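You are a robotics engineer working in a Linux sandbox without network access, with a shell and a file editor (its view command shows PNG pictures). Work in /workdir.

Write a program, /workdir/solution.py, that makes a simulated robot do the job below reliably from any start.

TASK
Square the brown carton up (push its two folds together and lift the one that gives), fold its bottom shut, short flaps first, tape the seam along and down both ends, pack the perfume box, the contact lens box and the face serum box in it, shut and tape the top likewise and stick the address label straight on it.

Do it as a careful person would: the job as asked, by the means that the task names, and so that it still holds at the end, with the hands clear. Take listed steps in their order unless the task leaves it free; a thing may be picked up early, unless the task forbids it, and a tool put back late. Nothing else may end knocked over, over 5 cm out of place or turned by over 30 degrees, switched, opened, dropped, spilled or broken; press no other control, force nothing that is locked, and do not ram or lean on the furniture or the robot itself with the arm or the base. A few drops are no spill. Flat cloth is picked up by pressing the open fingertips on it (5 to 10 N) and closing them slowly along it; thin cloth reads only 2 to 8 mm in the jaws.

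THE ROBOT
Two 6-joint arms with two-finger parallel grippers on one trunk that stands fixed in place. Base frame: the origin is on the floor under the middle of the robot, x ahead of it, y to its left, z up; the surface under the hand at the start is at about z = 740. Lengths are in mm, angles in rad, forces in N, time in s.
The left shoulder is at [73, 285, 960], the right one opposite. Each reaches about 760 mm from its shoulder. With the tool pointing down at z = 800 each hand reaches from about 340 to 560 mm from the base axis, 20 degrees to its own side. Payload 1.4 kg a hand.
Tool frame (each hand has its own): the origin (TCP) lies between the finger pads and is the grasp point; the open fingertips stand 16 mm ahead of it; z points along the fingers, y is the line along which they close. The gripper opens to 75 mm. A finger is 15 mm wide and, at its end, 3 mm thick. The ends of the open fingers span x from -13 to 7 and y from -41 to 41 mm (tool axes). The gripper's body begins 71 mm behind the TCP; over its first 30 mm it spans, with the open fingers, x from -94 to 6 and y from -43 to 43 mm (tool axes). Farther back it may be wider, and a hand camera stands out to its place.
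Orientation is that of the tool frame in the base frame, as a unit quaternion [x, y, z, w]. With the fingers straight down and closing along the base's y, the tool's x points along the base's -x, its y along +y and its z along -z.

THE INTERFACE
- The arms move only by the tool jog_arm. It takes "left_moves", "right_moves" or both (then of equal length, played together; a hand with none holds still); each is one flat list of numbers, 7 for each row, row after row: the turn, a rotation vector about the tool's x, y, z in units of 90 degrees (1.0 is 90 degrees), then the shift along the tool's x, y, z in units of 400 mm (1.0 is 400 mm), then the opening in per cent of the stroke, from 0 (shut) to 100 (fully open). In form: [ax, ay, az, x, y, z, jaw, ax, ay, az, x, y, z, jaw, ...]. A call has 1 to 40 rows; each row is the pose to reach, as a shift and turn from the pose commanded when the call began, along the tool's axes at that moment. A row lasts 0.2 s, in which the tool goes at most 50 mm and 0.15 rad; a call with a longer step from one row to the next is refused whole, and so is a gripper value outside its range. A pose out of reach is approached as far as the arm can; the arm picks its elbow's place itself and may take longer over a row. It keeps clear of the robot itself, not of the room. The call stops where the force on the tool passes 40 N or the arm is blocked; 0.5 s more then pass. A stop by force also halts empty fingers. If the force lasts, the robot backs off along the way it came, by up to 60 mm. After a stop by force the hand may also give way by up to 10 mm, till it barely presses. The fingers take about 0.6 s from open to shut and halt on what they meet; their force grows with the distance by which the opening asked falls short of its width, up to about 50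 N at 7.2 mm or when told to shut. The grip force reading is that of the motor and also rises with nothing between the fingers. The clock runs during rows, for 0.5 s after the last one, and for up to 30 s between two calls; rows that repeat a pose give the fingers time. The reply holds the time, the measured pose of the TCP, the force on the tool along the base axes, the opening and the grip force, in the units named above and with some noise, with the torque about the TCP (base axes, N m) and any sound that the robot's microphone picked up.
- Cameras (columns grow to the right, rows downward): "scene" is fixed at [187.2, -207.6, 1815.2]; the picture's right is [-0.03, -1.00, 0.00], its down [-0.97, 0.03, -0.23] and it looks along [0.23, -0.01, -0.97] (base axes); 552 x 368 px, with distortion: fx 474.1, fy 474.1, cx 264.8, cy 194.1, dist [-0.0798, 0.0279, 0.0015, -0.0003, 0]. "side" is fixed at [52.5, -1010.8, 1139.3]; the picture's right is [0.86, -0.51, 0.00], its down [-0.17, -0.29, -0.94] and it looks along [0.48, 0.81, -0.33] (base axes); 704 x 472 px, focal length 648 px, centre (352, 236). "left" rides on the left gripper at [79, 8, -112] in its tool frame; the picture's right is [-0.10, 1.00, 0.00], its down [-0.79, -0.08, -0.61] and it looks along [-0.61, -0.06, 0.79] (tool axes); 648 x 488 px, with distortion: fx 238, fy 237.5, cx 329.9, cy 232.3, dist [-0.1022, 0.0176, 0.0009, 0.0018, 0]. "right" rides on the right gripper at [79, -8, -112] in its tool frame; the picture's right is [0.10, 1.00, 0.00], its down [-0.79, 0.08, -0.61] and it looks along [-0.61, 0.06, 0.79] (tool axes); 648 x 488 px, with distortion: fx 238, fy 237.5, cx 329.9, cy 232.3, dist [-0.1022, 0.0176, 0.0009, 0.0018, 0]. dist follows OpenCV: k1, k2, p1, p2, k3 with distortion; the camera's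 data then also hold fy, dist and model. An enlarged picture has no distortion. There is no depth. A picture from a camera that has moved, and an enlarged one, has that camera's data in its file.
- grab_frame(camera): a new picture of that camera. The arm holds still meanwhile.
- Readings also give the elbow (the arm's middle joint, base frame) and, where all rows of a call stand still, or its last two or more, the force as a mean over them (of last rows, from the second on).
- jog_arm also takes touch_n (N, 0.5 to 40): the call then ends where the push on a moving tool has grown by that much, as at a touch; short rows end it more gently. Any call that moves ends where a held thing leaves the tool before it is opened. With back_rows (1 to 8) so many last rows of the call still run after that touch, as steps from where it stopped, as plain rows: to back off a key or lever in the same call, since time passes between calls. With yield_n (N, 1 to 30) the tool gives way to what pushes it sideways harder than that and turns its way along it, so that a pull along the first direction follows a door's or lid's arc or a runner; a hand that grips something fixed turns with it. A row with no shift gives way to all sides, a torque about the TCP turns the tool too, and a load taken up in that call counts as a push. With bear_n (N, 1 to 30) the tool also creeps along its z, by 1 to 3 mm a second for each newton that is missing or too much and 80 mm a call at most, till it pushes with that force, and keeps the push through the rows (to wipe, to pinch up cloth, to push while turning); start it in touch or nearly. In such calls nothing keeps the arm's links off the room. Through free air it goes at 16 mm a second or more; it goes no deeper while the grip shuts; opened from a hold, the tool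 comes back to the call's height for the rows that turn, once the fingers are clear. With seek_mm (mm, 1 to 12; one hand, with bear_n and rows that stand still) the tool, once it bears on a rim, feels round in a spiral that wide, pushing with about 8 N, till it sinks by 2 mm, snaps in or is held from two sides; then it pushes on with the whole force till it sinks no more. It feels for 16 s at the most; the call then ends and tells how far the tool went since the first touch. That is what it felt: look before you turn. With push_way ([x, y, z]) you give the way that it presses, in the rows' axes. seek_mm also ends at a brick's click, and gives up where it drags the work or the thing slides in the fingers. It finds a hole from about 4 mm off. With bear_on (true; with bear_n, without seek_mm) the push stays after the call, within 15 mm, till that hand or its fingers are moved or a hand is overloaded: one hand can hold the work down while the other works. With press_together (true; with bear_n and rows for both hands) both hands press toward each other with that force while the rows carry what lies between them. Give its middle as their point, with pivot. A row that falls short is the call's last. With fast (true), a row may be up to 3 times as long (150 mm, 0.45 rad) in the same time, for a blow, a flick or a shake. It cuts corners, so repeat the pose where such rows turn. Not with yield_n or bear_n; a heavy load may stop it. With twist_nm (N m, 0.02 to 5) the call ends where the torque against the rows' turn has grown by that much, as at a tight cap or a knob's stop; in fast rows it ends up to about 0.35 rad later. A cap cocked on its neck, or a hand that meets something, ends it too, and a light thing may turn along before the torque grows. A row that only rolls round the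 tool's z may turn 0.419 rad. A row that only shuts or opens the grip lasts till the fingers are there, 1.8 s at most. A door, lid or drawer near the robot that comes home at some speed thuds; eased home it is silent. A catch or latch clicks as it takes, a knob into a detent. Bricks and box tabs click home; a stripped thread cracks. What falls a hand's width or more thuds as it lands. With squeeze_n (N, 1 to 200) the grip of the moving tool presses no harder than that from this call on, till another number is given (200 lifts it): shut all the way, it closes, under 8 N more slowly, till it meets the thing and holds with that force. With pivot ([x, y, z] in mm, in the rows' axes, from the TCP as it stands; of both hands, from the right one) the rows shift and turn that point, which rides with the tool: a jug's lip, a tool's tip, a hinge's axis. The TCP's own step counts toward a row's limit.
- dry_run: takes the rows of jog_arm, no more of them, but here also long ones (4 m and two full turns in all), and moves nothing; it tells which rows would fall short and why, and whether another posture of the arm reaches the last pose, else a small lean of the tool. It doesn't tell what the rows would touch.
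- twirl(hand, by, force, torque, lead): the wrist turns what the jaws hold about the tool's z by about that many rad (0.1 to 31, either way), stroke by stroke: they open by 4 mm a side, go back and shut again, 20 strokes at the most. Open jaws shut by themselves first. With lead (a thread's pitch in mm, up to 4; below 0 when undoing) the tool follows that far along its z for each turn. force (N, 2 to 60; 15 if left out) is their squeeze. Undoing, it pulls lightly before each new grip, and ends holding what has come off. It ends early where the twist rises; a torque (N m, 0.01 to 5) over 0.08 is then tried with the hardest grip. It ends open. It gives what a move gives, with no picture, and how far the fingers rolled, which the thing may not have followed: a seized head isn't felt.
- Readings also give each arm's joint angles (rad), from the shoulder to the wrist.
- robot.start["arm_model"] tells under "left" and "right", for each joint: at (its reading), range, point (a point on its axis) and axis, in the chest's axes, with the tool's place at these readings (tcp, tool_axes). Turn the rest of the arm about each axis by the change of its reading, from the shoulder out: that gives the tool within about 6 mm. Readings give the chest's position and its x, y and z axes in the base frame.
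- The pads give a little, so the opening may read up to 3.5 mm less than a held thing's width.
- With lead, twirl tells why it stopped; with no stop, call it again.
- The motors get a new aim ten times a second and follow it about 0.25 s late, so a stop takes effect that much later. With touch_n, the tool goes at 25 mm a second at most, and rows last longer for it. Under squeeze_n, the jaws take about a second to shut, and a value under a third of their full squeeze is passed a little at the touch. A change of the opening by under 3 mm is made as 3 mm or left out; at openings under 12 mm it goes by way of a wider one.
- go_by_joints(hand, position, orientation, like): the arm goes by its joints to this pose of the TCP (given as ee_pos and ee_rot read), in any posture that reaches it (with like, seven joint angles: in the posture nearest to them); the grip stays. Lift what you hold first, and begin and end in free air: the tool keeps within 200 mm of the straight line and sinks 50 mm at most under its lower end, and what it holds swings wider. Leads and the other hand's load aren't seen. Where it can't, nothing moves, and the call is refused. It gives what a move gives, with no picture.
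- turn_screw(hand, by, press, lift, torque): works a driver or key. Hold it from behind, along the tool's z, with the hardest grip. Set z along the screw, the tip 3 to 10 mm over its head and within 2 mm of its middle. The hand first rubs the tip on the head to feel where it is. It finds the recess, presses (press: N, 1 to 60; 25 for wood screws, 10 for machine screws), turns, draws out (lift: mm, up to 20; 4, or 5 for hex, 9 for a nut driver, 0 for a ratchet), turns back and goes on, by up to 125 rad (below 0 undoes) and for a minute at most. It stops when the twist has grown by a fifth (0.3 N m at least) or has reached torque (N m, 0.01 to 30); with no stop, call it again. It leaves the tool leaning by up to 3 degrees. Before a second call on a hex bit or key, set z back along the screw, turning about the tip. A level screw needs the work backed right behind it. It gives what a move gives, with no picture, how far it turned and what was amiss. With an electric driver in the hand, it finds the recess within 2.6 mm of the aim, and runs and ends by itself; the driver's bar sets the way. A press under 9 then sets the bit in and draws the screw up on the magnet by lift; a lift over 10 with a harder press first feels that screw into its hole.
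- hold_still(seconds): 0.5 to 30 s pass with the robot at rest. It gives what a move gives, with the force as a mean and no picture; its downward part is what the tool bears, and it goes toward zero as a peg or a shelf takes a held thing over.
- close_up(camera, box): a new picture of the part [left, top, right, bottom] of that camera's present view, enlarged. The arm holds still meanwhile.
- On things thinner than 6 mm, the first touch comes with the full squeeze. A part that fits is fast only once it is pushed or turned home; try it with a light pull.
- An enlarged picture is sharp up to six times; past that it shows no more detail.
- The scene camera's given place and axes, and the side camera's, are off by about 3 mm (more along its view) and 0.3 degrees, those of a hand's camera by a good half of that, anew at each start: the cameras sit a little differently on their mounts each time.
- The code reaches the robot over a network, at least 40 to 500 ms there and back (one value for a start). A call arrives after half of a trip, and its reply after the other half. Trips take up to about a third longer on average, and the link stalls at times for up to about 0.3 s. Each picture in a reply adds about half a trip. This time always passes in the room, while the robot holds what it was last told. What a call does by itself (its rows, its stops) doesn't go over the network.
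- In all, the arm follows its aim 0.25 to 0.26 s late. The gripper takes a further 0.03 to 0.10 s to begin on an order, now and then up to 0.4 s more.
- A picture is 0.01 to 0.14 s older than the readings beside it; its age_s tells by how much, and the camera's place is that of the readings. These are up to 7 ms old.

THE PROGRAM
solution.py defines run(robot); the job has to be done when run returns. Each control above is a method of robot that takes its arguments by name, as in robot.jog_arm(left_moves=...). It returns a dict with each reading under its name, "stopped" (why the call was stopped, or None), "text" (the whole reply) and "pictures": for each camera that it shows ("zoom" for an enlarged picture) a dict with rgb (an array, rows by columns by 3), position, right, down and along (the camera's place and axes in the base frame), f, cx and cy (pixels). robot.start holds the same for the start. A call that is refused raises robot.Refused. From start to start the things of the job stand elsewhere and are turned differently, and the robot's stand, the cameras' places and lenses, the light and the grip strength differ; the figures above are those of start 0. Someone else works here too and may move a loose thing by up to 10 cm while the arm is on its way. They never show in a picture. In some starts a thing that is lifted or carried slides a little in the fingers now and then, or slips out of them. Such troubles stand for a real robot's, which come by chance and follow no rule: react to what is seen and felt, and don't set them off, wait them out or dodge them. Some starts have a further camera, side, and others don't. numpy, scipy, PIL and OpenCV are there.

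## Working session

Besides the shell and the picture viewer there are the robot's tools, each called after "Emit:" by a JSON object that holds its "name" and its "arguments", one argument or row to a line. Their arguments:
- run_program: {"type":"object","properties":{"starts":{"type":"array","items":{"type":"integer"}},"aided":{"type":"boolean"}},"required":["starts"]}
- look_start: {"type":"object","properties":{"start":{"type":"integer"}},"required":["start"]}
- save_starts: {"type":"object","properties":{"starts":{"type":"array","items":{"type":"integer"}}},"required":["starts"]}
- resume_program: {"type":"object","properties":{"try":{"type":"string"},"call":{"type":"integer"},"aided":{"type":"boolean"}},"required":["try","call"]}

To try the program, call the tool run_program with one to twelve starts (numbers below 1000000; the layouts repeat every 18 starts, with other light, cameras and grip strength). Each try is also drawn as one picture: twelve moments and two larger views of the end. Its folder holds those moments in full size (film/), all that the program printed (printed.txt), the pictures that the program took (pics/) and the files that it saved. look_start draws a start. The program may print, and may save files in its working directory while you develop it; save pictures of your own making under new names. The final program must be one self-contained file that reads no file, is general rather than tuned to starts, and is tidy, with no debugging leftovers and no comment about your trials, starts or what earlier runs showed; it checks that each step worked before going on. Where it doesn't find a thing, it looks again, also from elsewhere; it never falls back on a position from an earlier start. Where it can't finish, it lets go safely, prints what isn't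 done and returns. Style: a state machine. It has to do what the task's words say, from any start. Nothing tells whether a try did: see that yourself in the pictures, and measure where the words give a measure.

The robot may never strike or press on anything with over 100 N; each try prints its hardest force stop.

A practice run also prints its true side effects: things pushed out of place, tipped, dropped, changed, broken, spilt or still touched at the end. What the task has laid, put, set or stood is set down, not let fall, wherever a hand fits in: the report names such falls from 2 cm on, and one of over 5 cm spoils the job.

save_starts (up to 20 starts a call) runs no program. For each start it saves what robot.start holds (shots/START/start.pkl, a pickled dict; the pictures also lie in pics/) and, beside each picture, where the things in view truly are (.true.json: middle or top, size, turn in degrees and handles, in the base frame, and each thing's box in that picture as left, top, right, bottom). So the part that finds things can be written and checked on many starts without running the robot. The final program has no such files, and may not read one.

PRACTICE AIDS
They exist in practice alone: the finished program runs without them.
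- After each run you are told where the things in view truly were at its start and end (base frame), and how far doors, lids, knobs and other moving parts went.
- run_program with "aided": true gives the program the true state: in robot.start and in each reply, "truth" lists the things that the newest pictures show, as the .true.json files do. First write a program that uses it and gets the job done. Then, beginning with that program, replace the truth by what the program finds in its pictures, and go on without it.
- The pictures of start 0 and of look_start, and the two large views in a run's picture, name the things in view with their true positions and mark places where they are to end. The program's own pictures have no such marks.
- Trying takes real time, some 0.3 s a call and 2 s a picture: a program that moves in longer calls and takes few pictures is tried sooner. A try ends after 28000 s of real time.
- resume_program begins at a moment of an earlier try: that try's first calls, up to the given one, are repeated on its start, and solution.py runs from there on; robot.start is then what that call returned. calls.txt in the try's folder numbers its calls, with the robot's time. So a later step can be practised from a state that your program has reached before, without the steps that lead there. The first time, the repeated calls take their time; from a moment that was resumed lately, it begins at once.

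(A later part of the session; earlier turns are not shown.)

```bash
cd /workdir; cat dev/tape.py dev/gun.py
```

```text
# ---------------------------------------------------------------- taping

PAST_END, TAIL, HEELED = HALF[0] + 12, 46.0, 60.0


def gun_at(K, s, u, beta):
    """The gun with its roller s to the left of the carton's middle and u over its top, tilted by beta from hanging."""
    nose = -Z * np.cos(beta * DEG) - K.left * np.sin(beta * DEG)
    return placed(frame(-K.far, nose), K.middle + s * K.left + (HALF[1] + u) * Z, ROLLER)


def straddle_posture(arms, K, boxes):
    """The open left hand astride the seam; at(height)."""

    def at(lean, up):
        return placed(leaning(K.left, lean, K.left), K.middle + 60 * K.left + (WALL_HALF[0] + BOARD / 2 + up) * Z, (5, 0, 16))

    return choose(arms, LEFT, at, (35, 45, 25), lambda at: [(at(up), boxes, []) for up in (70, 0)], 75, 12)


def pin_posture(arms, K, grip, boxes):
    """The left fingertips on the far flap, out of the gun's way; at(height)."""
    sweep = np.vstack([arms.balls(RIGHT, gun_at(K, *stop) @ grip, 22) for stop in
                       ((0, 12, 0), (50, 12, 10), (100, 5, 30), (125, 10, 46), (120, -55, 50), (125, -55, 15))])

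    def at(option, up):
        s, lean, way, spin = option
        away = K.left * np.cos(way * DEG) + K.far * np.sin(way * DEG)
        return placed(leaning(away, lean, away) @ rot(Z, spin * DEG), K.middle + s * K.left + 56 * K.far + (HALF[1] + up) * Z, (3, 0, 16))

    options = choices((20, 0, 40), (45, 38), (45, 60, 75), (-45, -70, -90))
    return choose(arms, LEFT, at, options, lambda at: [(at(up), boxes, []) for up in (30, -12)], 0, 20, sweep)


def taping_spare(arms, K, boxes):
    """The least room that the hands have in taping a carton that stands there."""
    held, arms.load[RIGHT] = arms.load[RIGHT], carried(TAPING_GRIP, GUN_BALLS)
    stops = ((-160, -45, -30), (-PAST_END, -TAIL, -30), (-PAST_END, 25, -15), (-60, 12, -6), (0, 12, 0), (45, 12, 10), (95, 12, 30),
             (PAST_END + 10, 15, 50), (PAST_END - 25, -TAIL, HEELED), (PAST_END, -TAIL, 26), (HALF[0] + 45, 60, 15))
    steps = [(gun_at(K, *stop) @ TAPING_GRIP, boxes, []) for stop in stops]
    wrist = max(arms.solve(RIGHT, T)[0][4] for T, _, _ in steps) / DEG
    spare = [score(arms, RIGHT, steps, 22, None, 20, -np.inf) - 8, 2 * (163 - wrist)]
    if min(spare) > -10:
        spare += [straddle_posture(arms, K, boxes).spare - 6, pin_posture(arms, K, TAPING_GRIP, boxes).spare - 10]
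    arms.load[RIGHT] = held
    return min(spare)


class Taper:
    """Lays one strip with the gun in the right hand, from the right end wall over the seam to the left one.

    A stop of the roller is (s, u, beta, along, up): its place as in gun_at, and its push in newtons.
    """

    def __init__(self, arms, eyes, K, grip, boxes):
        self.arms, self.eyes, self.K, self.grip, self.boxes = arms, eyes, K, grip, boxes
        self.axes = np.column_stack([K.far, K.left, Z])
        self.aside = 0.0

    def aim(self, s, u, beta, along=0, up=0):
        pushes = (GUN_WEIGHT[0], GUN_WEIGHT[1] * Z), (ROLLER, along * self.K.left + up * Z)
        T = shifted(gun_at(self.K, s, u, beta), self.aside * self.K.far) @ self.grip
        return self.arms.exerting(RIGHT, T, *[(apply(inv(self.grip), p), force) for p, force in pushes])

    def lead(self, *stop, speed=30):
        """Takes the roller to a stop and tells where it got to: beyond the seam, to the left, above the top."""
        arms = self.arms
        if arms.move(RIGHT, self.aim(*stop), speed=speed):
            raise Trouble("the tape gun met something")
        where = (apply(arms.at(RIGHT) @ inv(self.grip), ROLLER) - self.K.middle) @ self.axes - HALF[1] * Z
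        self.aside -= 0.4 * np.clip(where[0], -6, 6)
        self.grip = check_grip(arms, self.eyes, self.grip)
        G = arms.at(RIGHT) @ inv(self.grip)
        where = (apply(G, ROLLER) - self.K.middle) @ self.axes - HALF[1] * Z
        0 and note("roller", np.round(stop).astype(int), where, (G[:3, 2] @ self.axes)[1:] / DEG, "grip", difference(TAPING_GRIP, self.grip)[1] / DEG, self.grip[[0, 2], 3], self.aside)
        return where

    def reach(self, s, u, beta, way, there):
        """Leads the roller on, against the tape's pull, till it is there."""
        for pull in (0.5, 2, 3.5, 5):
            if there(self.lead(s, u, beta, *np.multiply(way, pull))):
                return
        raise Trouble("the roller didn't get round the corner")

    def flatten(self):
        arms = self.arms
        at = need(straddle_posture(arms, self.K, self.boxes), "hold the flaps down")
        arms.grip(LEFT, STROKE, squeeze_n=200)
        arms.travel(LEFT, at(75), self.boxes + self.K.panels(), keep=10)
        for up, gap in ((40, 75), (28, 72), (18, 62), (9, 50), (3, 40), (0, 36)):
            arms.jaw[LEFT] = gap / STROKE * 100
            arms.press_through({LEFT: [at(up)]})
        arms.move(LEFT, arms.exerting(LEFT, arms.aim(LEFT), (TIP, -9 * Z)), speed=40)
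        note("flat", arms.miss(LEFT, at(0)) @ self.axes, arms.felt(LEFT, TIP) @ self.axes)
        self.K.flaps[self.K.upper][:] = np.pi / 2
        return at

    def stick(self):
        """Presses the tape's end on the right wall and rolls up it; the tape is heard once it holds."""
        for push in (6, 8, 11):
            self.lead(-PAST_END - 22, -TAIL, -30, speed=60)
            self.lead(-PAST_END - 10, -TAIL, -30, speed=60)
            self.arms.heard = ""
            self.lead(-PAST_END, -TAIL, -30, push, 0)
            self.lead(-PAST_END, -26, -26, push, 1)
            self.lead(-PAST_END, -8, -22, push - 1, 1.5)
            if "rip" in self.arms.heard:
                return
        raise Trouble("the tape didn't stick to the end wall")

    def pin(self):
        """Moves the left hand out of the seam's way, and holds the carton down with it."""
        arms = self.arms
        at = need(pin_posture(arms, self.K, self.grip, self.boxes), "hold the carton down")
        arms.grip(LEFT, 0)
        arms.travel(LEFT, at(30), self.boxes + self.K.panels(), keep=10, guarded=False)
        arms.move(LEFT, at(2), speed=50)
        before = arms.miss(LEFT, at(0))
        arms.move(LEFT, arms.exerting(LEFT, at(0), (TIP, -15 * Z)), speed=40)
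        sway = (arms.miss(LEFT, at(0)) - before) @ self.K.far
        note("pin", before @ self.axes, arms.miss(LEFT, at(0)) @ self.axes, arms.felt(LEFT, TIP) @ self.axes)
        if abs(sway) > 6 and self.K.upper == BOTTOM:
            self.K.T = shifted(self.K.T, sway * self.K.far)
        return at

    def cut(self):
        """Tips the gun till its blade bites."""
        self.arms.heard = ""
        for beta in (48, 40, 32, 24):
            blade = gun_at(self.K, 0, 0, beta)[:3, :3] @ (BLADE - ROLLER) @ self.K.left
            self.lead(HALF[0] + max(12, -blade), -TAIL, beta, -4.5, -1.5, speed=40)
            if "snap" in self.arms.heard:
                return

    def lay(self):
        arms = self.arms
        arms.travel(RIGHT, self.aim(-160, -TAIL, -30), self.boxes + self.K.panels(), keep=20)
        astride = self.flatten()
        self.grip = check_grip(arms, self.eyes, self.grip)
        self.stick()
        self.reach(-PAST_END, 20, -15, (0, 1), lambda where: where[2] > 15)
        self.reach(-100, 18, -12, (1, 0.3), lambda where: where[1] > -106 and where[2] > 11)
        for s in (-95, -72, -48, -24, 0):
            self.lead(s, 12, s / 10, 0.7, -7)
        arms.move(LEFT, shifted(astride(45), 15 * self.K.left), speed=60)
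        pin = self.pin()
        for s, beta in ((24, 5), (48, 12), (72, 21), (94, 30)):
            self.lead(s, 12, beta, 0.7, -7)
        self.lead(102, 13, 36, 0.7, 0)
        self.reach(PAST_END + 6, 13, 50, (1, 0), lambda where: where[1] > PAST_END + 2)
        self.reach(PAST_END + 6, -3, HEELED, (0.3, -1), lambda where: where[2] < 0)
        for u in (-10, -28, -TAIL):
            self.lead(PAST_END, u, HEELED, -6, -1.5)
        self.cut()
        self.lead(HALF[0] + 55, -TAIL, 30)
        self.lead(HALF[0] + 55, 60, 20, speed=60)
        arms.travel(RIGHT, self.aim(-100, 60, -10), self.boxes + self.K.panels(), keep=20, guarded=False)
        arms.move(LEFT, pin(30), speed=50)


def seam_taped(view, K):
    """The share of the seam's length along which the picture shows tape."""
    top = pose(frame(Z, K.left), K.middle + HALF[1] * Z)
    mask = view.mask(TAPE)
    return np.mean([shows(view, mask, face(top, s - 8, s + 8, -18, 18, 0))[0] > 0.5 for s in np.linspace(-90, 90, 10)])


def tail_taped(arms, eyes, K, hand, boxes):
    """The share of tape, as the hand's camera sees it, on the upper part of the end wall on its side."""
    own = SIDE[hand] * K.left
    wall = pose(frame(own, -Z), K.middle + HALF[0] * own + HALF[1] * Z)
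    eyes.go_looking(hand, wall[:3, 3] - 20 * Z, -own - 0.8 * Z, (200, 240, 170), boxes)
    view = eyes.look(hand)
    keep(view, "tail")
    return shows(view, view.mask(TAPE), face(wall, 6, 30, -16, 16, 0))[0]

# ---------------------------------------------------------------- the tape gun

# The gun's frame: origin on the table under its middle as it lies on its side, x toward its nose, z along the roll's axis.
ROLL, ROLLER, BLADE, GUN_WEIGHT = vec(36, 7, 54), vec(142, -52, 28), vec(131, -27, 28), (vec(30, 0, 26), 5.5)
HANDLE, HANDLE_GAP, CORE, ROLL_RIM = (vec(-92, -20, 29), vec(63, 10.5, 13.5)), (15, 30), 36.2, 54.6
GUN_BALLS = np.array([(36 + 30 * np.cos(a), 7 + 30 * np.sin(a), z, 24) for a in np.arange(8) * np.pi / 4 for z in (20, 38)]
                     + [(x, -20, 29, 15) for x in (-140, -115, -90, -65, -40)] + [(100, -22, z, 14) for z in (12, 42)], float)
TAPING_GRIP = pose(frame(vec(np.sin(17 * DEG), 0, -np.cos(17 * DEG)), X), (-52, -20, 24))


def guess_gun(view):
    red, amber = view.mask(RED), view.mask(AMBER)
    parts = [(red, disc(36, 7, 34), 0.4), (red, oblong(-145, -40, -28, -12), 0.4), (amber, disc(36, 7, 54), 0.4)]
    G, value = Plan(view, TABLE + 45, 3.0, (200, -900), (850, -150)).match(parts, np.arange(-90, 91, 5) * DEG)
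    return G if value > 0.6 else None


def fit_gun(view, G, reaches=(14, 7, 4)):
    """The pose of the gun that lies on the table, and the share of its edges that were found."""
    edges = joined_edges(ring_edges(ROLL, CORE), box_edges(*HANDLE, apply(inv(G), view.T[:3, 3])))
    x, share, _ = fit_edges(view, edges, view.tint(RED), lambda x: inv(slid(G, x)) @ view.T, (1, 1, 0.01), reaches, 0.08)
    return slid(G, x), share


def fit_grip(view, grip, lifted):
    """The tool's pose in the frame of the gun that it holds, and the share of the roll's edges that were found.

    On the table the gun lies level; once lifted it may turn and slide between the pads.
    """
    free = (np.eye(6) * vec(0, 0.01, 0, 1, 1, 1))[[1, 3, 4, 5] if lifted else [3, 4, 5]]
    core = ring_edges(ROLL, CORE)
    for edges, reaches in ((core, (30, 16, 8)), (joined_edges(core, ring_edges(ROLL, ROLL_RIM)), (8, 4, 3))):
        x, share, _ = fit_edges(view, edges, view.tint(RED), lambda x: nudged(grip, x @ free) @ view.mount,
                                np.ones(len(free)), reaches, 0.1)
        grip = nudged(grip, x @ free)
    return grip, share


def gun_box(G):
    return G @ pose(np.eye(3), (0, 0, 29)), vec(155, 64, 29)


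def holding_gun(arms, G, grip):
    """The aim at which the right hand holds the gun at G."""
    return arms.exerting(RIGHT, G @ grip, (apply(inv(grip), GUN_WEIGHT[0]), GUN_WEIGHT[1] * Z))


def check_grip(arms, eyes, grip):
    """How the gun sits in the hand now."""
    if not HANDLE_GAP[0] < arms.gap(RIGHT) < HANDLE_GAP[1]:
        arms.load[RIGHT] = None
        raise Trouble("the tape gun has left the hand")
    seen, share = fit_grip(eyes.look(RIGHT), grip, True)
    grip = seen if share > 0.2 else grip
    arms.load[RIGHT] = carried(grip, GUN_BALLS)
    return grip


def grasp_gun(arms, eyes, G, grip, boxes):
    """Shuts the fingers on the handle. Returns where the gun lies and how it sits in the hand."""
    arms.grip(RIGHT, 55, squeeze_n=200)
    arms.travel(RIGHT, shifted(G @ grip, 70 * Z), boxes + [gun_box(G)], keep=15, guarded=False)
    G, share = fit_gun(eyes.look(RIGHT), G, (24, 12, 6, 3))
    note("gun", G[:2, 3], share)
    if share < 0.35:
        raise Trouble("the tape gun isn't where it was")
    arms.move(RIGHT, G @ grip, speed=60)
    arms.settle({RIGHT: G @ grip})
    arms.grip(RIGHT, 0)
    arms.rest()
    if not HANDLE_GAP[0] < arms.gap(RIGHT) < HANDLE_GAP[1]:
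        raise Trouble("the fingers missed the tape gun's handle")
    return G, fit_grip(eyes.look(RIGHT), grip, False)[0]


def take_gun(arms, eyes, G, boxes):
    """Lifts the gun for taping. Returns where it lay and how it sits in the hand."""
    G, grip = grasp_gun(arms, eyes, G, TAPING_GRIP, boxes)
    arms.load[RIGHT] = carried(grip, GUN_BALLS)
    for heights in ((0, 25), (90,)):
        arms.move(RIGHT, *[holding_gun(arms, shifted(G, up * Z), grip) for up in heights], speed=50)
        grip = check_grip(arms, eyes, grip)
    note("grip", difference(TAPING_GRIP, grip) / vec(DEG, DEG, DEG, 1, 1, 1))
    return G, grip


def gun_spare(arms, G, boxes):
    """The room that the right hand has in lifting the gun from there for taping."""
    steps = [(holding_gun(arms, shifted(G, up * Z), TAPING_GRIP), boxes, []) for up in (0, 90)]
    return score(arms, RIGHT, steps, 55, None, 20, -np.inf) - 4


def shove_posture(arms, G, goal, boxes):
    """A grip on the handle with which the gun can be moved from G to the goal; at(gun, height)."""

    def at(option, gun, up=0):
        flip, lean, x = option
        return shifted(gun, up * Z) @ pose(frame(vec(np.sin(lean * DEG), 0, -np.cos(lean * DEG)), flip * X), (x, -20, 27))

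    options = (-1, 25, -58), (1, 17, -52), (-1, 35, -58), (-1, 15, -66), (1, 5, -60), (-1, 45, -58), (1, 28, -52), (-1, 53, -58)
    return choose(arms, RIGHT, at, options, lambda at: [(at(gun, up), boxes, []) for gun in (G, goal) for up in (0, 70)], 55, 8)


def shove_gun(arms, eyes, G, goal, boxes):
    """Moves the gun a short way, just clear of the table. Returns where it lay."""
    at = need(shove_posture(arms, G, goal, boxes), "move the tape gun")
    G, grip = grasp_gun(arms, eyes, G, at(np.eye(4)), boxes)
    arms.move(RIGHT, *[holding_gun(arms, shifted(blend(G, goal, s), 4 * Z), grip) for s in (0, 0.5, 1)], speed=40, spin=0.3)
    arms.move(RIGHT, goal @ grip, speed=20)
    arms.grip(RIGHT, 50)
    arms.shift(RIGHT, 70 * Z, speed=60)
    return G


def put_gun(arms, eyes, G, grip, boxes):
    """Lays the gun on its side at G."""
    arms.travel(RIGHT, holding_gun(arms, shifted(G, 45 * Z), grip), boxes, keep=15, guarded=False)
    grip = check_grip(arms, eyes, grip)
    arms.move(RIGHT, holding_gun(arms, shifted(G, 3 * Z), grip), speed=50)
    arms.move(RIGHT, G @ grip, speed=20)
    arms.grip(RIGHT, 50)
    arms.load[RIGHT] = None
    arms.shift(RIGHT, 70 * Z, speed=60)
```

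```bash
cd /workdir; cat dev/square.py dev/label.py dev/flat.py
```

```text
# ---------------------------------------------------------------- sliding the flat carton and squaring it up

FLAT_SKEW, FLAT_TOP, SLACK = 2.0, 10.0, 7.0
PRESS_AT, FOLD_AT = {LEFT: -80.0, RIGHT: 90.0}, {LEFT: -109.0, RIGHT: 264.0}
# The left fingers are shut. The right ones are a little open: the outer one pushes and the inner one stays over the fold.
FOLD_GAP = {LEFT: 0.0, RIGHT: 20.0}
EDGE = {LEFT: vec(-1.5, -3, 16), RIGHT: vec(-1.5, -FOLD_GAP[RIGHT] / 2, 16)}


def opened(C, skew=FLAT_SKEW):
    """The flat carton at C, with its walls raised to so many degrees."""
    K = Carton(C, skew * DEG)
    return K.copy(C @ pose(np.eye(3), BOARD / 2 * Z - K.wall(0)[0]))


def flat_frame(K):
    """The frame of the flat carton that a lying one came from."""
    return K.T @ pose(np.eye(3), K.wall(0)[0] - BOARD / 2 * Z)


def over_flat(C, hand, pitch, lean):
    return C[:3, :3] @ down(90, pitch, -SIDE[hand] * lean)


def slide_way(K, N, boxes):
    """The flat's poses on the way from K to N that has most room, and that room."""
    A, B = flat_frame(K), flat_frame(N)
    corners = [blend(A, B, 0.5)] + [pose(M[:3, :3], (P[0, 3], Q[1, 3], TABLE)) for M in (A, B) for P, Q in ((A, B), (B, A))]
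    ways = [[blend(P, Q, s) for P, Q in ((A, via), (via, B)) for s in (0.25, 0.5, 0.75, 1)] for via in corners]
    rooms = [min(10, *(carton_room(opened(C), boxes) for C in way[1:])) for way in ways]
    return [A] + ways[int(np.argmax(rooms))], max(rooms)


def press_posture(arms, way, hand, boxes):
    """Shut fingertips on top of the flat; at(number of the flat's pose on its way, height)."""

    def at(option, n, up=0):
        pitches, lean, near, inset = option
        R = over_flat(way[n], hand, np.interp(n, (0, 8), pitches), lean)
        return placed(R, apply(way[n], (PRESS_AT[hand] + inset, -near, FLAT_TOP + up)))

    options = choices(((0, 0), (10, 10), (10, 0), (20, 5), (20, 20)), (18, 26), (0, 35, -35), (0, 30, 55))
    return choose(arms, hand, at, options,
                  lambda at: [(at(*stop), boxes, []) for stop in ((0, 45), (0, 0), (4, 0), (8, 0), (8, 45))], 0, 10)


def sliding_spare(arms, K, N, boxes):
    way, room = slide_way(K, N, boxes)
    return min(room, *(press_posture(arms, way, h, boxes).spare for h in HANDS)) - 2


def slide(arms, K, N, boxes):
    """Drags the flat carton over the table under the fingertips of both hands, which lead it by their slack."""
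    way, _ = slide_way(K, N, boxes)
    at = {h: need(press_posture(arms, way, h, boxes), "slide the carton") for h in HANDS}
    for hand in HANDS:
        arms.grip(hand, 0, squeeze_n=200)
        arms.travel(hand, at[hand](0, 45), boxes + K.panels(), keep=12)
    arms.follow({h: [at[h](0, 3)] for h in HANDS}, 60)
    touch_down(arms, {h: at[h](0) for h in HANDS}, 8)
    drags = {h: np.zeros(3) for h in HANDS}
    for n in [*range(1, 9), 8, 8, 8]:
        aims = {}
        for hand in HANDS:
            T = at[hand](n)
            travel = apply(T, TIP) - apply(at[hand](max(n - 3, 0)), TIP)
            T = shifted(T, travel * min(2, SLACK / (np.linalg.norm(travel) + 1e-6)))
            drags[hand] = 0.5 * drags[hand] - 0.4 * arms.miss(hand, T) * (1, 1, 0)
            drags[hand] *= min(1, 6 / (np.linalg.norm(drags[hand]) + 1e-6))
            aims[hand] = [bearing(arms, hand, T, drags[hand] - 8 * Z)]
        arms.follow(aims, 60)
    note("slid", *[arms.miss(h, at[h](8)) for h in HANDS])
    arms.follow({h: [arms.at(h), shifted(arms.at(h), 45 * Z)] for h in HANDS}, 50)


def fold_place(skew):
    """Where the right fold is, in the flat's frame, and the way out to it from the hinge of the wall that carries it."""
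    out = vec(np.cos(skew * DEG), 0, np.sin(skew * DEG))
    return vec(LONG / 2, -20, BOARD) + WIDE * out, out


def edge_posture(arms, C, hand, boxes):
    """A fingertip with its inner edge at a point in the flat's frame; at(point, lean)."""

    def at(option, point, lean=30):
        pitch, growth = option
        R = over_flat(C, hand, pitch + growth * np.clip((point[2] - 60) / 90 + max(105 - point[0], 0) / 100, 0, 1), lean)
        return placed(R, apply(C, point), EDGE[hand])

    def steps(at):
        start = vec(FOLD_AT[hand], -20, 6)
        later = [at(fold_place(a)[0]) for a in (45, 90, 135)] if hand == RIGHT else [at(start + d, 42) for d in (0, vec(-40, 0, 40))]
        loaded = arms.exerting(hand, at(start), (TIP, 24 * SIDE[hand] * C[:3, 0]))
        return [(T, boxes, []) for T in (at(start + 45 * Z), at(start), *later)] + [(shifted(loaded, 25 * Z), [], [])]

    return choose(arms, hand, at, choices((0, 8, 15), (0, 12, 24) if hand == RIGHT else (0,)), steps, FOLD_GAP[hand], 12)


def squaring_spare(arms, K, boxes):
    C = flat_frame(K)
    spare = [edge_posture(arms, C, h, boxes).spare - 4 for h in HANDS]
    return min(spare + [carton_room(opened(C, a), boxes) - 8 for a in (FLAT_SKEW, 90, 135)])


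class Squarer:
    """Pushes the two folds together, the left hand standing on the table as a stop, and lifts the right one.

    Heights are reckoned from where the right fingertips touch the table.
    """

    def __init__(self, arms, K, boxes):
        self.arms, self.K, self.C, self.boxes = arms, K, flat_frame(K), boxes
        self.at = {h: need(edge_posture(arms, self.C, h, boxes), "square the carton") for h in HANDS}
        self.zero, self.trim, self.stop = np.zeros(3), 0.0, True

    def tip(self, hand):
        return apply(inv(self.C) @ self.arms.at(hand), EDGE[hand])

    def fold(self):
        """The right fingertips' distance from the hinge, and the wall's angle that this place means."""
        d = self.tip(RIGHT) - self.zero - (fold_place(0)[0] - WIDE * X)
        return np.hypot(d[0], d[2]), np.arctan2(d[2], d[0]) / DEG

    def lead(self, point, force, speed=40):
        """Aims the right fingertips at a point, with a force in the flat's axes; the left ones push back."""
        arms, R = self.arms, self.C[:3, :3]
        aims = {RIGHT: [arms.exerting(RIGHT, self.at[RIGHT](point + self.trim * Z), (EDGE[RIGHT], R @ force))]}
        if self.stop:
            here, lean = self.tip(LEFT), np.interp(point[0], (110, 190), (42, 30))
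            aims[LEFT] = [arms.exerting(LEFT, self.at[LEFT]((here[0], -20, here[2]), lean), (EDGE[LEFT], R @ vec(-force[0], 0, -8)))]
        if arms.follow(aims, speed):
            raise Trouble("the folds wouldn't give")

    def swing(self, skew, push, lift):
        """Takes the fold along its arc, pushing toward the hinge."""
        point, out = fold_place(skew)
        self.lead(point + self.zero + (self.fold()[0] - WIDE) * out, lift * np.cross(out, Y) - push * out)
        if skew in (35, 95, 136): note("fold", skew, self.fold(), self.arms.force(RIGHT) @ self.C[:3, :3])

    def set_hands(self):
        arms, starts = self.arms, {h: vec(FOLD_AT[h], -20, 7) for h in HANDS}
        for hand, point in starts.items():
            arms.grip(hand, FOLD_GAP[hand], squeeze_n=200)
            arms.travel(hand, self.at[hand](point + 45 * Z), self.boxes + self.K.panels(), keep=12)
        goals = {h: self.at[h](point) for h, point in starts.items()}
        arms.follow({h: [T] for h, T in goals.items()}, 50)
        arms.settle(goals, 1.5)
        touch_down(arms, goals, 6)
        self.zero[2] = self.tip(RIGHT)[2] - 1.5
        note("touch", self.tip(LEFT), self.tip(RIGHT))
        if max(abs(self.zero[2]), abs(self.tip(LEFT)[2] - 3)) > 8:
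            raise Trouble("the fingertips didn't find the table beside the folds")

    def crack(self, height, push):
        """Pushes the folds together with the right fingertips at that height, and lifts. Tells whether the walls rose."""
        level = self.zero[2] + height
        self.lead(vec(FOLD_AT[RIGHT], -20, level + 2), np.zeros(3))
        for force in (0, 0, 1.5, 3, 3, 3, 3):
            self.lead(vec(self.tip(RIGHT)[0] if force else FOLD_AT[RIGHT] - 2, -20, level), -force * X)
            self.trim += 0.7 * np.clip(level - self.tip(RIGHT)[2], -2, 2)
        for force in (7, 12, push, push):
            self.lead(vec(self.tip(RIGHT)[0], -20, level), -force * X)
        self.trim, self.zero[0] = 0.0, self.tip(RIGHT)[0] - (LONG / 2 + WIDE)
        note("pushed", height, push, self.tip(LEFT), self.tip(RIGHT), self.arms.gap(RIGHT))
        for skew in (5, 9, 14, 20, 27, 35):
            self.swing(skew, push, 0.6)
        if 135 < self.fold()[0] < 157:
            return True
        for skew in (24, 12, 3):
            self.swing(skew, 5, 0)
        return False

    def square(self):
        arms = self.arms
        self.set_hands()
        if not any(self.crack(*attempt) for attempt in ((9.3, 19), (10.6, 23), (8.2, 23))):
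            raise Trouble("neither fold gave")
        for skew, push in ((42, 14), (50, 10), (59, 8), (68, 8), (77, 8), (86, 9), (95, 10)):
            self.swing(skew, push, 1.5)
        self.stop, here = False, self.tip(LEFT)
        arms.move(LEFT, *[self.at[LEFT](here + vec(-u, 0, z), 42) for u, z in ((0, 1), (15, 6), (50, 40))], speed=60)
        arms.travel(LEFT, PARK[LEFT], self.boxes + opened(self.C, 98).panels(), guarded=False)
        for skew, push in ((103, 8), (111, 6), (119, 5), (127, 4), (133, 4), (136, 4)):
            self.swing(skew, push, 2)
        arms.rest(8)
        for skew in (130, 120, 110, 100):
            self.swing(skew, 3, 0)
        arms.shift(RIGHT, 45 * Z, speed=40)

# ---------------------------------------------------------------- the address label

BITE, DABS = 14.0, (40, 10, -18, -42)
# The pinch's way down, as (back, height), on which the drooping end touches first and then stays.
LAYING = ((-27, 90), (-27, 62), (-17, 48), (-9, 34), (-4, 20), (-2, 10), (-2, 5))
HANGING_LABEL = np.array([(x, 0, z, 22) for x in (-15, 15) for z in (35, 60, 85)], float)


def pinching_label(L, pitch, flip, back=0, up=0):
    """The fingers over and under the label's end, pointing down by pitch."""
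    R = frame(L[:3, 0] * np.cos(pitch * DEG) - Z * np.sin(pitch * DEG), flip * L[:3, 1])
    return placed(R, apply(L, (BITE - LABEL_HALF[0] - back, 0, up)))


def label_place(K, hand):
    """Where the label belongs: along the seam, on the near flap, its pinched end toward the hand."""
    return pose(frame(Z, -SIDE[hand] * K.left), K.middle - 36 * K.far + HALF[1] * Z)


def smoothing_posture(arms, L, hand, K, boxes, others, span):
    """Fingertips on the label; at(x, height)."""
    own = SIDE[hand] * K.left

    def at(option, x, up=0):
        lean, pitch, flip = option
        R = rot(K.left, -pitch * DEG) @ leaning(own, lean, flip * own)
        return placed(R, apply(L, (x, 0, up)), (5 if flip > 0 else -8, 0, 16))

    return choose(arms, hand, at, choices((35, 25, 45, 15), (0,), (1, -1)),
                  lambda at: [(at(x, up), boxes, []) for x in span for up in (30, 0)], 40, 12, others)


def label_posture(arms, L, K, hand, boxes):
    """The pinch that peels the label off its feeder and lays it on the carton; at(label, back, height)."""
    P = label_place(K, hand)

    def at(option, label, back=0, up=0):
        return pinching_label(label, *option, back, up)

    def steps(at):
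        return ([(at(L, *stop), boxes + K.panels(), [feeder_box(L)]) for stop in ((45, 0), (0, 0), (0, 120))]
                + [(at(P, *stop), boxes + [feeder_box(L)], K.panels()) for stop in (LAYING[0], LAYING[-1], (40, 10))])

    return choose(arms, hand, at, choices((30, 38, 22), (1, -1)), steps, 26, 6)


def labelling_spare(arms, L, K, hand, boxes):
    pinch, P = label_posture(arms, L, K, hand, boxes), label_place(K, hand)
    if pinch.spare < -10:
        return pinch.spare
    others = arms.balls(hand, pinch.at(P, *LAYING[-1]), 0)
    return min(pinch.spare - 1, smoothing_posture(arms, P, OTHER[hand], K, boxes + [feeder_box(L)], others, DABS[:2]).spare - 4,
               smoothing_posture(arms, P, OTHER[hand], K, boxes + [feeder_box(L)], None, DABS[2:]).spare - 4)


def peel(arms, eyes, hand, at, L, boxes):
    """Pinches the label's free end and lifts it off its feeder."""
    arms.grip(hand, 26, squeeze_n=200)
    arms.travel(hand, at(L, 45), boxes, keep=12)
    arms.move(hand, at(L, 8), speed=40)
    arms.settle({hand: at(L, 8)})
    arms.shift(hand, 8 * L[:3, 0], speed=40)
    arms.grip(hand, 0)
    note("label", arms.gap(hand))
    arms.move(hand, at(L, 0, 45), speed=30)
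    arms.move(hand, at(L, 0, 120), speed=60)
    arms.load[hand] = HANGING_LABEL
    keep(eyes.look(hand), "held")


def lay_label(arms, hand, at, K, boxes):
    """Lays the pinched label down; the other hand presses it on, before and after the pinch lets go."""
    P, other, around = label_place(K, hand), OTHER[hand], boxes + K.panels()
    way = [at(P, *stop) for stop in LAYING]
    arms.travel(hand, way[0], around, keep=20)
    arms.settle({hand: way[0]})
    arms.load[hand], trim = None, arms.aim(hand) @ inv(way[0])
    arms.move(hand, *[trim @ T for T in way[1:]], speed=30)

    def dab(on, x, stay=False):
        arms.move(other, on(x, 12), on(x, 1), speed=40)
        touch_down(arms, {other: on(x)}, 7)
        if not stay:
            arms.move(other, on(x, 1), on(x, 12), speed=40)

    on = need(smoothing_posture(arms, P, other, K, boxes, arms.balls(hand), DABS[:2]), "press the label on")
    arms.grip(other, 36)
    arms.travel(other, on(DABS[0], 30), around, keep=12, guarded=False)
    dab(on, DABS[0])
    dab(on, DABS[1], stay=True)
    arms.shift(hand, 4 * Z, jaws={hand: 16})
    arms.rest()
    arms.shift(hand, -40 * P[:3, 0], speed=30)
    arms.shift(hand, 50 * Z)
    arms.travel(hand, PARK[hand], around, guarded=False)
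    arms.move(other, on(DABS[1], 1), on(DABS[1], 30), speed=40)
    on = need(smoothing_posture(arms, P, other, K, boxes, None, DABS[2:]), "press the label on")
    arms.travel(other, on(DABS[2], 30), around, keep=12, guarded=False)
    for x in DABS[2:]:
        dab(on, x)
    arms.move(other, on(DABS[-1], 40))


def label_slant(view, K, hand):
    """By how many degrees the label on the carton is askew, or None if the picture shows none there."""
    (a, b), P = LABEL_HALF, label_place(K, hand)
    solid = cv2.morphologyEx(view.grey, cv2.MORPH_CLOSE, np.ones((7, 7), np.uint8))
    L, share = fit_label(view, P, solid, ((-a, -b), (a, -b), (a, b), (-a, b), (-a, -b)))
    note("label on", difference(P, L)[3:], share); keep(view, "label")
    return apart(P, L)[1] / DEG if share > 0.4 else None

# ---------------------------------------------------------------- the flat carton

# The carton's frame: origin on the table under the middle of the wall that lies undermost, x along
# that wall to the right, y toward the top flaps, z up.
FLAT_OUTLINE = [
    [(-102, -52), (-102, -123.5), (42, -123.5)], [(48, -127.3), (253.5, -127.3), (253.5, -53)],
    [(256.5, -50), (256.5, 50)], [(253.5, 53), (253.5, 127.3), (48, 127.3)],
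    [(42, 123.5), (-102, 123.5), (-102, 52)], [(-106, 45), (-106, -45)]]


def flat_edges():
    lines = [[(u, v, min(12.5, 10.8 + 0.035 * u) if u < 45 else 12.5) for u, v in line] for line in FLAT_OUTLINE]
    points, along = (np.vstack(a) for a in zip(*map(edge_points, lines)))
    return points, along, np.cross(along, Z)


def guess_flat(view):
    brown = view.mask(BROWN)
    parts = [(brown, oblong(-106, 256, -126, 126), 2.0), (brown, oblong(-126, 276, -146, 146), -1.29)]
    C, value = Plan(view, TABLE + 10, 4.0).match(parts, np.arange(-180, 0, 3) * DEG)
    return C if value > 0.75 else None


def fit_flat(view, C):
    """The flat carton's pose from a picture whose camera is known."""
    x, share, _ = fit_edges(view, flat_edges(), view.tint(BROWN), lambda x: inv(slid(C, x)) @ view.T,
                            (1, 1, 0.005), (14, 7, 4))
    return slid(C, x), share


def fit_camera(view, C, reaches=(32, 20, 10, 5, 3)):
    """A camera's pose from its picture of the flat carton."""
    start = inv(C) @ view.T
    x, share, normal = fit_edges(view, flat_edges(), view.tint(BROWN), lambda x: nudged(start, x),
                                 (0.005,) * 3 + (1,) * 3, reaches)
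    return nudged(view.T, x), share, normal
```

```bash
cd /workdir; grep -h "TEXT" runs/0{79,83}_start*/log.txt | sed -E 's/TEXT\[[0-9]+\]//; s/[0-9.]+/N/g' | cut -c1-150 | sort | uniq -c | sort -rn | head -20; grep -n -B2 -A1 -i "TEXT.*\(left the\|stopped\)" runs/083_start{41,43,46,53}/log.txt | cut -c1-200 | head -50; for s in 41 43 46 53; do grep -E "^END|!!" runs/083_start$s/log.txt | cut -c1-200; done
```

```text
    325     hardest press of base, trunk or arm so far: N N
     11     stopped in row N (left hand): the force on the tool passed its limit at N N (the readings are from after the stop); the commanded pose is now the 
     10     right hand out of reach, approached as far as the arm can: row N (row N: the arm would meet the robot's body; short by N mm and N rad)
      9     the left forearm leant on something, up to N N
      8     left hand out of reach, approached as far as the arm can: row N (row N: the arm would meet the robot's body; short by N mm and N rad)
      5     right hand out of reach, approached as far as the arm can: row N (row N: the arm would meet the other arm; short by N mm and N rad)
      4     stopped in row N (left hand): the held thing left the tool; the commanded pose is now the measured one
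      4     left hand out of reach, approached as far as the arm can: row N (row N: the arm would meet the other arm; short by N mm and N rad)
      2     stopped in row N (right hand): the force on the tool passed its limit at N N (the readings are from after the stop); the commanded pose is now the
      1     stopped in row N (left hand): the arm was blocked (forearm on the robot's body); the commanded pose is now the measured one
      1     right hand out of reach, approached as far as the arm can: row N (row N: joint N at its end (N is at the shoulder); short by N mm and N rad)
      1     left hand out of reach, approached as far as the arm can: row N (row N: joint N at its end (N is at the shoulder); short by N mm and N rad)
runs/083_start41/log.txt-11-  . aside perfume box [330. 305.] 4
runs/083_start41/log.txt-12-  . good perfume box [1.6 2.9] [44. 23. 18.] 1.0
runs/083_start41/log.txt:13:   TEXT[55] stopped in row 1 (left hand): the force on the tool passed its limit at 58 N (the readings are from after the stop); the commanded pose is now the measured one
runs/083_start41/log.txt-14-  . gripped 0.0
--
runs/083_start53/log.txt-143-   TEXT[488] the left forearm leant on something, up to 41 N
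runs/083_start53/log.txt-144-   TEXT[488] hardest press of base, trunk or arm so far: 39 N
runs/083_start53/log.txt:145:   TEXT[488] stopped in row 5 (left hand): the arm was blocked (forearm on the robot's body); the commanded pose is now the measured one
runs/083_start53/log.txt-146-!! turn_over the left hand was stopped on its way: stopped in row 5 (left hand): the arm was blocked (forearm on the robot's body); the commanded pose is now the measured 
!! clear_table the fingers missed the perfume box ['put_aside', 'take', 'pick'] 56
!! lay_ready an arm fell short of its way ['slide', 'follow', 'play'] 107
END 1518.5 
END 1465.1 
END 1357.6 
!! fold_shorts an arm fell short of its way ['fold_shorts', 'fold_short', 'travel', 'follow', 'play'] 230
!! fold_shorts an arm fell short of its way ['fold_shorts', 'fold_short', 'travel', 'follow', 'play'] 264
!! turn_over the left hand was stopped on its way: stopped in row 5 (left hand): the arm was blocked (forearm on the robot's body); the commanded pose is now the measured one ['carry', 'travel'] 488
END 1672.8 
```

```bash
cd /workdir; grep -h "  . short\|  . splayed" runs/083_start{42,43}/log.txt | cut -c1-100 | head -40; grep -h "  . in \|gripped\|  . good" runs/083_start{41,43,46,53}/log.txt | cut -c1-120 | head -60
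```

```text
  . splayed [-20.2   4.2  -3.6] [18.1 -1.9 -4.3]
  . splayed [-14.9   2.9  -4.7] [16.4 -1.6  5.9]
  . short 45 [-2.5 -5.3 -1. ] [ 0.5  4.8 -3.7]
  . short 90 [-5.9 -1.7  2.3] [ 1.3  4.3 -7. ]
  . short 150.0 [-3.7  6.6  3.4] [ 0.7 -2.1 -5.7]
  . short 45 [-1.5  5.8 -0.4] [-0.8 -5.2 -3.7]
  . short 90 [-7.2  3.4  4.1] [ 1.3 -3.  -5.4]
  . short 150.0 [-4.4 -6.8  4.2] [ 1.2  2.  -3.8]
  . splayed [-13.6  10.2  -2. ] [12.2 -6.   5.2]
  . short 45 [-20.  -14.1  -8.9] [ 6.4 14.4 -9.2]
  . short 90 [-41.4 -17.   -1.1] [  9.9  19.5 -26.6]
  . short 150.0 [0. 0. 0.] [0. 0. 0.]
  . short 45 [ 2.7  8.7 -2.9] [-1.7 -5.2 -2.6]
  . short 90 [-3.4  5.7  2.1] [ 0.  -3.3 -4.2]
  . short 150.0 [-5.4 -4.2  2.8] [ 1.8  1.8 -2.9]
  . splayed [-16.8   4.5  -2.7] [18.2 -1.3  6.8]
  . short 45 [-1.7 -5.1 -1.1] [ 0.5  5.3 -4.5]
  . short 90 [-6.4 -1.3  2.8] [ 1.4  4.5 -7.7]
  . short 150.0 [-3.1  7.3  3.1] [ 0.5 -2.7 -2.9]
  . short 45 [-1.4  7.  -0.4] [-0.6 -5.4 -4.4]
  . short 90 [-6.6  5.   3.7] [ 0.9 -4.5 -6.5]
  . short 150.0 [-3.2 -6.2  4.2] [ 1.   2.3 -3.7]
  . splayed [-12.6  10.9  -2.2] [12.4 -5.9  6.3]
  . short 45 [-8.8 -4.9 -4. ] [ 3.   5.3 -3.2]
  . short 90 [-11.3  -0.7   1.5] [ 3.4  3.9 -8. ]
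  . short 150.0 [ 5.  13.6  5.7] [-1.2 -3.7 -5.9]
  . short 45 [ 4.4  8.1 -1.2] [-3.2 -5.9 -5.4]
  . short 90 [-1.3  7.7  4.2] [-2.1 -5.2 -8.7]
  . short 150.0 [-6.7 -3.2  4.7] [ 1.7  1.9 -4. ]
  . good perfume box [1.6 2.9] [44. 23. 18.] 1.0
  . gripped 0.0
  . good perfume box [2.  4.8] [44. 23. 18.] 0.63
  . gripped 50.8
  . good face serum box [-0.9  4.2] [46. 17. 17.] 0.98
  . gripped 33.6
  . in [-0.1 -3.1  1.3] 33.6
  . good contact lens box [2.  4.7] [48. 22. 13.] 0.85
  . gripped 43.5
  . in [-1.4 -2.6  3.3] 43.5
  . good perfume box [-0.3  5.7] [44. 23. 18.] 1.0
  . gripped 46.0
  . in [-0.8 -3.7  4.2] 46.0
  . good face serum box [-1.8  1.7] [46. 17. 17.] 0.94
  . gripped 34.2
  . good face serum box [-4.7  1.2] [46. 17. 17.] 1.0
  . gripped 33.3
  . in [ 1.  -2.6  3.3] 33.6
  . good contact lens box [-2.7  2.5] [48. 22. 13.] 0.98
  . gripped 46.7
  . good contact lens box [-4.7  1.3] [48. 22. 13.] 1.0
  . gripped 43.5
  . in [ 1.5 -3.8  1.8] 43.5
  . good perfume box [-1.2  2.8] [44. 23. 18.] 0.99
  . gripped 46.1
  . good perfume box [-4.4  1.4] [44. 23. 18.] 1.0
  . gripped 45.8
  . in [-0.2 -6.8 14.9] 46.1
  . good perfume box [-1.4  3.7] [44. 23. 18.] 0.99
  . gripped 46.1
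  . good face serum box [-2.1  4.9] [46. 17. 17.] 0.94
  . gripped 33.6
  . in [-0.6 -3.2  1.8] 33.6
  . good contact lens box [-2.2  5.6] [48. 22. 13.] 0.86
  . gripped 46.4
  . good contact lens box [-1.9  4.3] [48. 22. 13.] 0.87
  . gripped 43.5
  . in [ 0.1 -3.1  4.3] 43.5
  . good perfume box [-2.5  3.5] [44. 23. 18.] 0.97
  . gripped 46.1
  . in [ 2.7 -4.6  3.8] 46.1
  . good face serum box [3.4 1.6] [46. 17. 17.] 1.0
  . gripped 33.9
  . good perfume box [2.3 3. ] [44. 23. 18.] 1.0
  . gripped 45.9
  . good face serum box [1.4 4.7] [46. 17. 17.] 0.89
  . gripped 33.6
  . in [-0.6 -3.2  3. ] 33.6
  . good contact lens box [2.1 4.5] [48. 22. 13.] 0.85
  . gripped 43.4
  . in [ 1.  -2.7  2.9] 43.4
  . good perfume box [2.9 4.3] [44. 23. 18.] 0.85
  . gripped 46.2
  . in [ 1.2 -1.2  5.3] 46.2
```

```bash
cd /workdir; for s in 41 42 43 46 53; do echo "== $s"; grep -A7 "splayed" runs/083_start$s/log.txt | grep -v TEXT | grep "splayed\|short 45\|true" | cut -c1-150; grep -B6 "splayed" runs/083_start$s/log.txt | grep "seen" ; done
```

```text
== 41
  . splayed [-16.9   4.8  -3.6] [18.5 -1.3  5.8]
  . short 45 [-1.4 -5.1 -1.6] [ 0.4  4.  -2.3]
    true rb=87 rt=0 rw=87
  . splayed [-11.2  12.   -3.9] [12.6 -9.1  5.2]
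  . short 45 [-14.8 -10.2  -8.5] [4.  4.5 1. ]
    true rw=89
  . seen 358 -158 S yaw -7 skew 89 [ 0  0 -2  2] 0.92
  . seen 312 -115 U yaw -35 skew 90 [ 0  3  1 -2] 0.89
== 42
  . splayed [-20.2   4.2  -3.6] [18.1 -1.9 -4.3]
    true rb=0 rt=0 rw=84
  . splayed [-14.9   2.9  -4.7] [16.4 -1.6  5.9]
  . short 45 [-2.5 -5.3 -1. ] [ 0.5  4.8 -3.7]
    true rb=90 rt=0 rw=88
  . splayed [-13.6  10.2  -2. ] [12.2 -6.   5.2]
  . short 45 [-20.  -14.1  -8.9] [ 6.4 14.4 -9.2]
    true 
  . seen 359 -140 S yaw -7 skew 86 [0 2 0 0] 0.91
  . seen 355 -139 S yaw -6 skew 84 [ -6   1 -10   0] 0.9
  . seen 379 -89 U yaw -27 skew 90 [ 2  1 -1  1] 0.94
== 43
  . splayed [-16.8   4.5  -2.7] [18.2 -1.3  6.8]
  . short 45 [-1.7 -5.1 -1.1] [ 0.5  5.3 -4.5]
    true rw=88
  . splayed [-12.6  10.9  -2.2] [12.4 -5.9  6.3]
  . short 45 [-8.8 -4.9 -4. ] [ 3.   5.3 -3.2]
    true 
  . seen 380 -134 S yaw -8 skew 88 [ 1  2 -2  0] 0.92
  . seen 377 -87 U yaw -28 skew 90 [3 1 0 0] 0.94
== 46
  . splayed [-18.2   5.   -3.8] [21.5 -2.2  7.8]
  . short 45 [-2.7 -5.3 -1.3] [ 0.6  5.6 -4.1]
    true rw=88
  . splayed [-11.1   9.7  -2.6] [11.7 -6.8  5. ]
  . short 45 [-7.  -5.6 -4.2] [ 2.9  6.6 -5.3]
    true 
  . seen 380 -133 S yaw -9 skew 85 [0 0 0 2] 0.88
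  . seen 371 -93 U yaw -27 skew 90 [ 2  3  2 -1] 0.91
== 53
  . splayed [-16.1   2.2  -2.6] [15.5  2.6  3.3]
    true rb=-0 rt=0 rw=85
  . splayed [-14.    2.4  -3.9] [14.4  0.9  4.1]
    true rb=-0 rt=0 rw=81
  . splayed [-17.5   1.7  -4.8] [14.2  2.   3.4]
  . short 45 [-0.4 -7.1 -1.4] [-0.2  6.1 -5.7]
    true rb=89 rw=88
  . splayed [-11.    8.8  -2. ] [12.2 -6.5  5. ]
  . short 45 [-11.8  -8.5  -7. ] [ 3.5  7.7 -3.7]
  . seen 338 -144 S yaw -2 skew 89 [-1  1  1  1] 0.89
  . seen 338 -147 S yaw -0 skew 84 [-7  1 -9  0] 0.93
  . seen 339 -148 S yaw 2 skew 81 [ -7   1 -17   0] 0.91
```

```bash
cd /workdir; for s in 41 42 43 46 53; do echo "== $s"; tac runs/083_start$s/log.txt | grep -v "TEXT\|true" | grep -m1 -B6 -A3 "splayed" | tac | cut -c1-110; done
```

```text
== 41
  . seen 312 -115 U yaw -35 skew 90 [ 0  3  1 -2] 0.89
fold_shorts n=534 t=963 cpu=74
  . pinch left 2.9 [ 0.6 -0.8 -0.6]
  . splayed [-11.2  12.   -3.9] [12.6 -9.1  5.2]
  . short 45 [-14.8 -10.2  -8.5] [4.  4.5 1. ]
  . short 90 [-6.5  0.5  0. ] [ 2.3  1.2 -3.3]
  . short 150.0 [ 5.5 10.   2.6] [-0.8 -4.2  1. ]
  . seen 317 -113 U yaw -33 skew 90 [-9 87 -5 -2] 0.87
fold_shorts n=558 t=1031 cpu=77
  . pinch right 2.9 [ 0.2  0.3 -0.4]
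== 42
  . seen 379 -89 U yaw -27 skew 90 [ 2  1 -1  1] 0.94
fold_shorts n=528 t=1050 cpu=59
  . pinch left 2.8 [-0.9 -0.5  1.7]
  . splayed [-13.6  10.2  -2. ] [12.2 -6.   5.2]
  . short 45 [-20.  -14.1  -8.9] [ 6.4 14.4 -9.2]
  . short 90 [-41.4 -17.   -1.1] [  9.9  19.5 -26.6]
  . short 150.0 [0. 0. 0.] [0. 0. 0.]
  . seen 403 -82 U yaw -23 skew 90 [ 1 87 -6 -2] 0.96
fold_shorts n=552 t=1119 cpu=61
  . pinch right 2.8 [ 1.8 -1.2 -5.3]
== 43
  . seen 377 -87 U yaw -28 skew 90 [3 1 0 0] 0.94
fold_shorts n=516 t=922 cpu=50
  . pinch left 2.9 [0.8 1.2 1.3]
  . splayed [-12.6  10.9  -2.2] [12.4 -5.9  6.3]
  . short 45 [-8.8 -4.9 -4. ] [ 3.   5.3 -3.2]
  . short 90 [-11.3  -0.7   1.5] [ 3.4  3.9 -8. ]
  . short 150.0 [ 5.  13.6  5.7] [-1.2 -3.7 -5.9]
  . seen 382 -83 U yaw -27 skew 90 [-6 87 -4  0] 0.94
fold_shorts n=540 t=988 cpu=52
  . pinch right 2.6 [-0.7 -0.1  0.3]
== 46
  . seen 371 -93 U yaw -27 skew 90 [ 2  3  2 -1] 0.91
fold_shorts n=506 t=856 cpu=50
  . pinch left 2.6 [ 0.5 -0.7  0.3]
  . splayed [-11.1   9.7  -2.6] [11.7 -6.8  5. ]
  . short 45 [-7.  -5.6 -4.2] [ 2.9  6.6 -5.3]
  . short 90 [-9.3 -0.9  1.2] [ 2.8  4.2 -7.1]
  . short 150.0 [2.8 8.1 3.5] [-0.7 -2.1 -5. ]
  . seen 374 -89 U yaw -25 skew 90 [-9 87 -2 -1] 0.9
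fold_shorts n=530 t=919 cpu=53
  . pinch right 2.9 [ 0.6  0.  -0.3]
== 53
  . seen 309 -66 U yaw -29 skew 90 [2 2 1 1] 0.93
fold_shorts n=615 t=1125 cpu=88
  . pinch left 2.8 [ 0.4 -0.1  0.4]
  . splayed [-11.    8.8  -2. ] [12.2 -6.5  5. ]
  . short 45 [-11.8  -8.5  -7. ] [ 3.5  7.7 -3.7]
  . short 90 [-10.9  -3.5  -0.2] [  3.4   7.3 -11.3]
  . short 150.0 [ 3.6 10.1  3.3] [-0.5 -3.8 -1.6]
  . seen 315 -63 U yaw -26 skew 90 [-5 87 -5  1] 0.94
fold_shorts n=639 t=1191 cpu=91
  . pinch right 2.8 [ 0.5 -0.9 -0.6]
```

```bash
cd /workdir; sed -n 1,22p dev/kin.py; sed -n '/^def solve/,$p' dev/kin.py; ls runs/083_start43/ | grep -i "held\|label"; cat sub.py
```

```text
from collections import Counter, namedtuple
from contextlib import suppress
from functools import partial
from itertools import product, takewhile

import numpy as np
import cv2
from scipy.optimize import least_squares
from scipy.spatial.transform import Rotation as Rot

# ---------------------------------------------------------------- geometry

X, Y, Z = np.eye(3)
DEG = np.pi / 180
LEFT, RIGHT = "left", "right"


def vec(*a):
    return np.array(a, float)


def unit(v):
def solve(hand, T):
    """Joint angles for a tool pose (elbow up), and how far they are from their ends (rad; below 0: out of reach)."""
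    s = SIDE[hand]
    x, z = T[:3, 0], T[:3, 2]
    w = T[:3, 3] - HAND * z - OFFSET * x - MOUNT[hand]
    yaw = np.arctan2(w[1], w[0])
    radial = vec(np.cos(yaw), np.sin(yaw), 0)
    normal = vec(-radial[1], radial[0], 0)
    pitch = np.arctan2(z @ radial, z[2]) % (2 * np.pi)
    r = w @ radial - SHOULDER - WRIST * np.sin(pitch)
    h = w[2] - WRIST * np.cos(pitch)
    c = (r * r + h * h - UPPER ** 2 - FORE ** 2) / (2 * UPPER * FORE)
    elbow = np.arccos(np.clip(c, -1, 1))
    q1 = np.arctan2(r, h) - np.arctan2(FORE * np.sin(elbow), UPPER + FORE * np.cos(elbow))
    q2 = elbow + BEND
    back = radial * np.cos(pitch) - Z * np.sin(pitch)
    q5 = np.arctan2(s * (T[:3, 1] @ back), x @ back)
    q = vec(-s * yaw, q1, q2, wrap(pitch - q1 - q2), np.arccos(np.clip(-s * (z @ normal), -1, 1)), q5)
    stretch = elbow - 0.3 if c < 1 else -0.3 - (c - 1)
    return q, min(np.min(q - Q_LOW), np.min(Q_HIGH - q), stretch)
peel_label_736.ck
v023_held.png
v025_label.png
def sub(f,*pairs):
    p='/workdir/dev/'+f.replace('.py','')+'.py';s=open(p).read()
    for a,b in zip(pairs[::2],pairs[1::2]):
        assert a in s,(f,a);s=s.replace(a,b)
    open(p,'w').write(s)
def between(f,a,b,new):
    p='/workdir/dev/'+f.replace('.py','')+'.py';s=open(p).read();i=s.index(a);j=s.index(b,i) if b else len(s)
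    open(p,'w').write(s[:i]+new+s[j:])
```

```bash
cd /workdir; python3 -c "
import cv2,numpy as np,glob
fs=[glob.glob(f'runs/083_start{s}/v*_held.png')[0] for s in (41,43,46,53)]
ims=[cv2.resize(cv2.imread(f),(486,366)) for f in fs]
cv2.imwrite('/tmp/a.png',np.vstack([np.hstack(ims[:2]),np.hstack(ims[2:])]))"; grep -h "  . label " runs/083_start{41,43,46,53}/log.txt
```

```text
  . label 0.2
  . label on [1.9 0.3 0. ] 1.0
  . label 0.3
  . label on [6.8 3.4 0. ] 1.0
  . label 0.3
  . label on [2.7 1.5 0. ] 1.0
  . label 0.3
  . label on [6.4 3.4 0. ] 1.0
```

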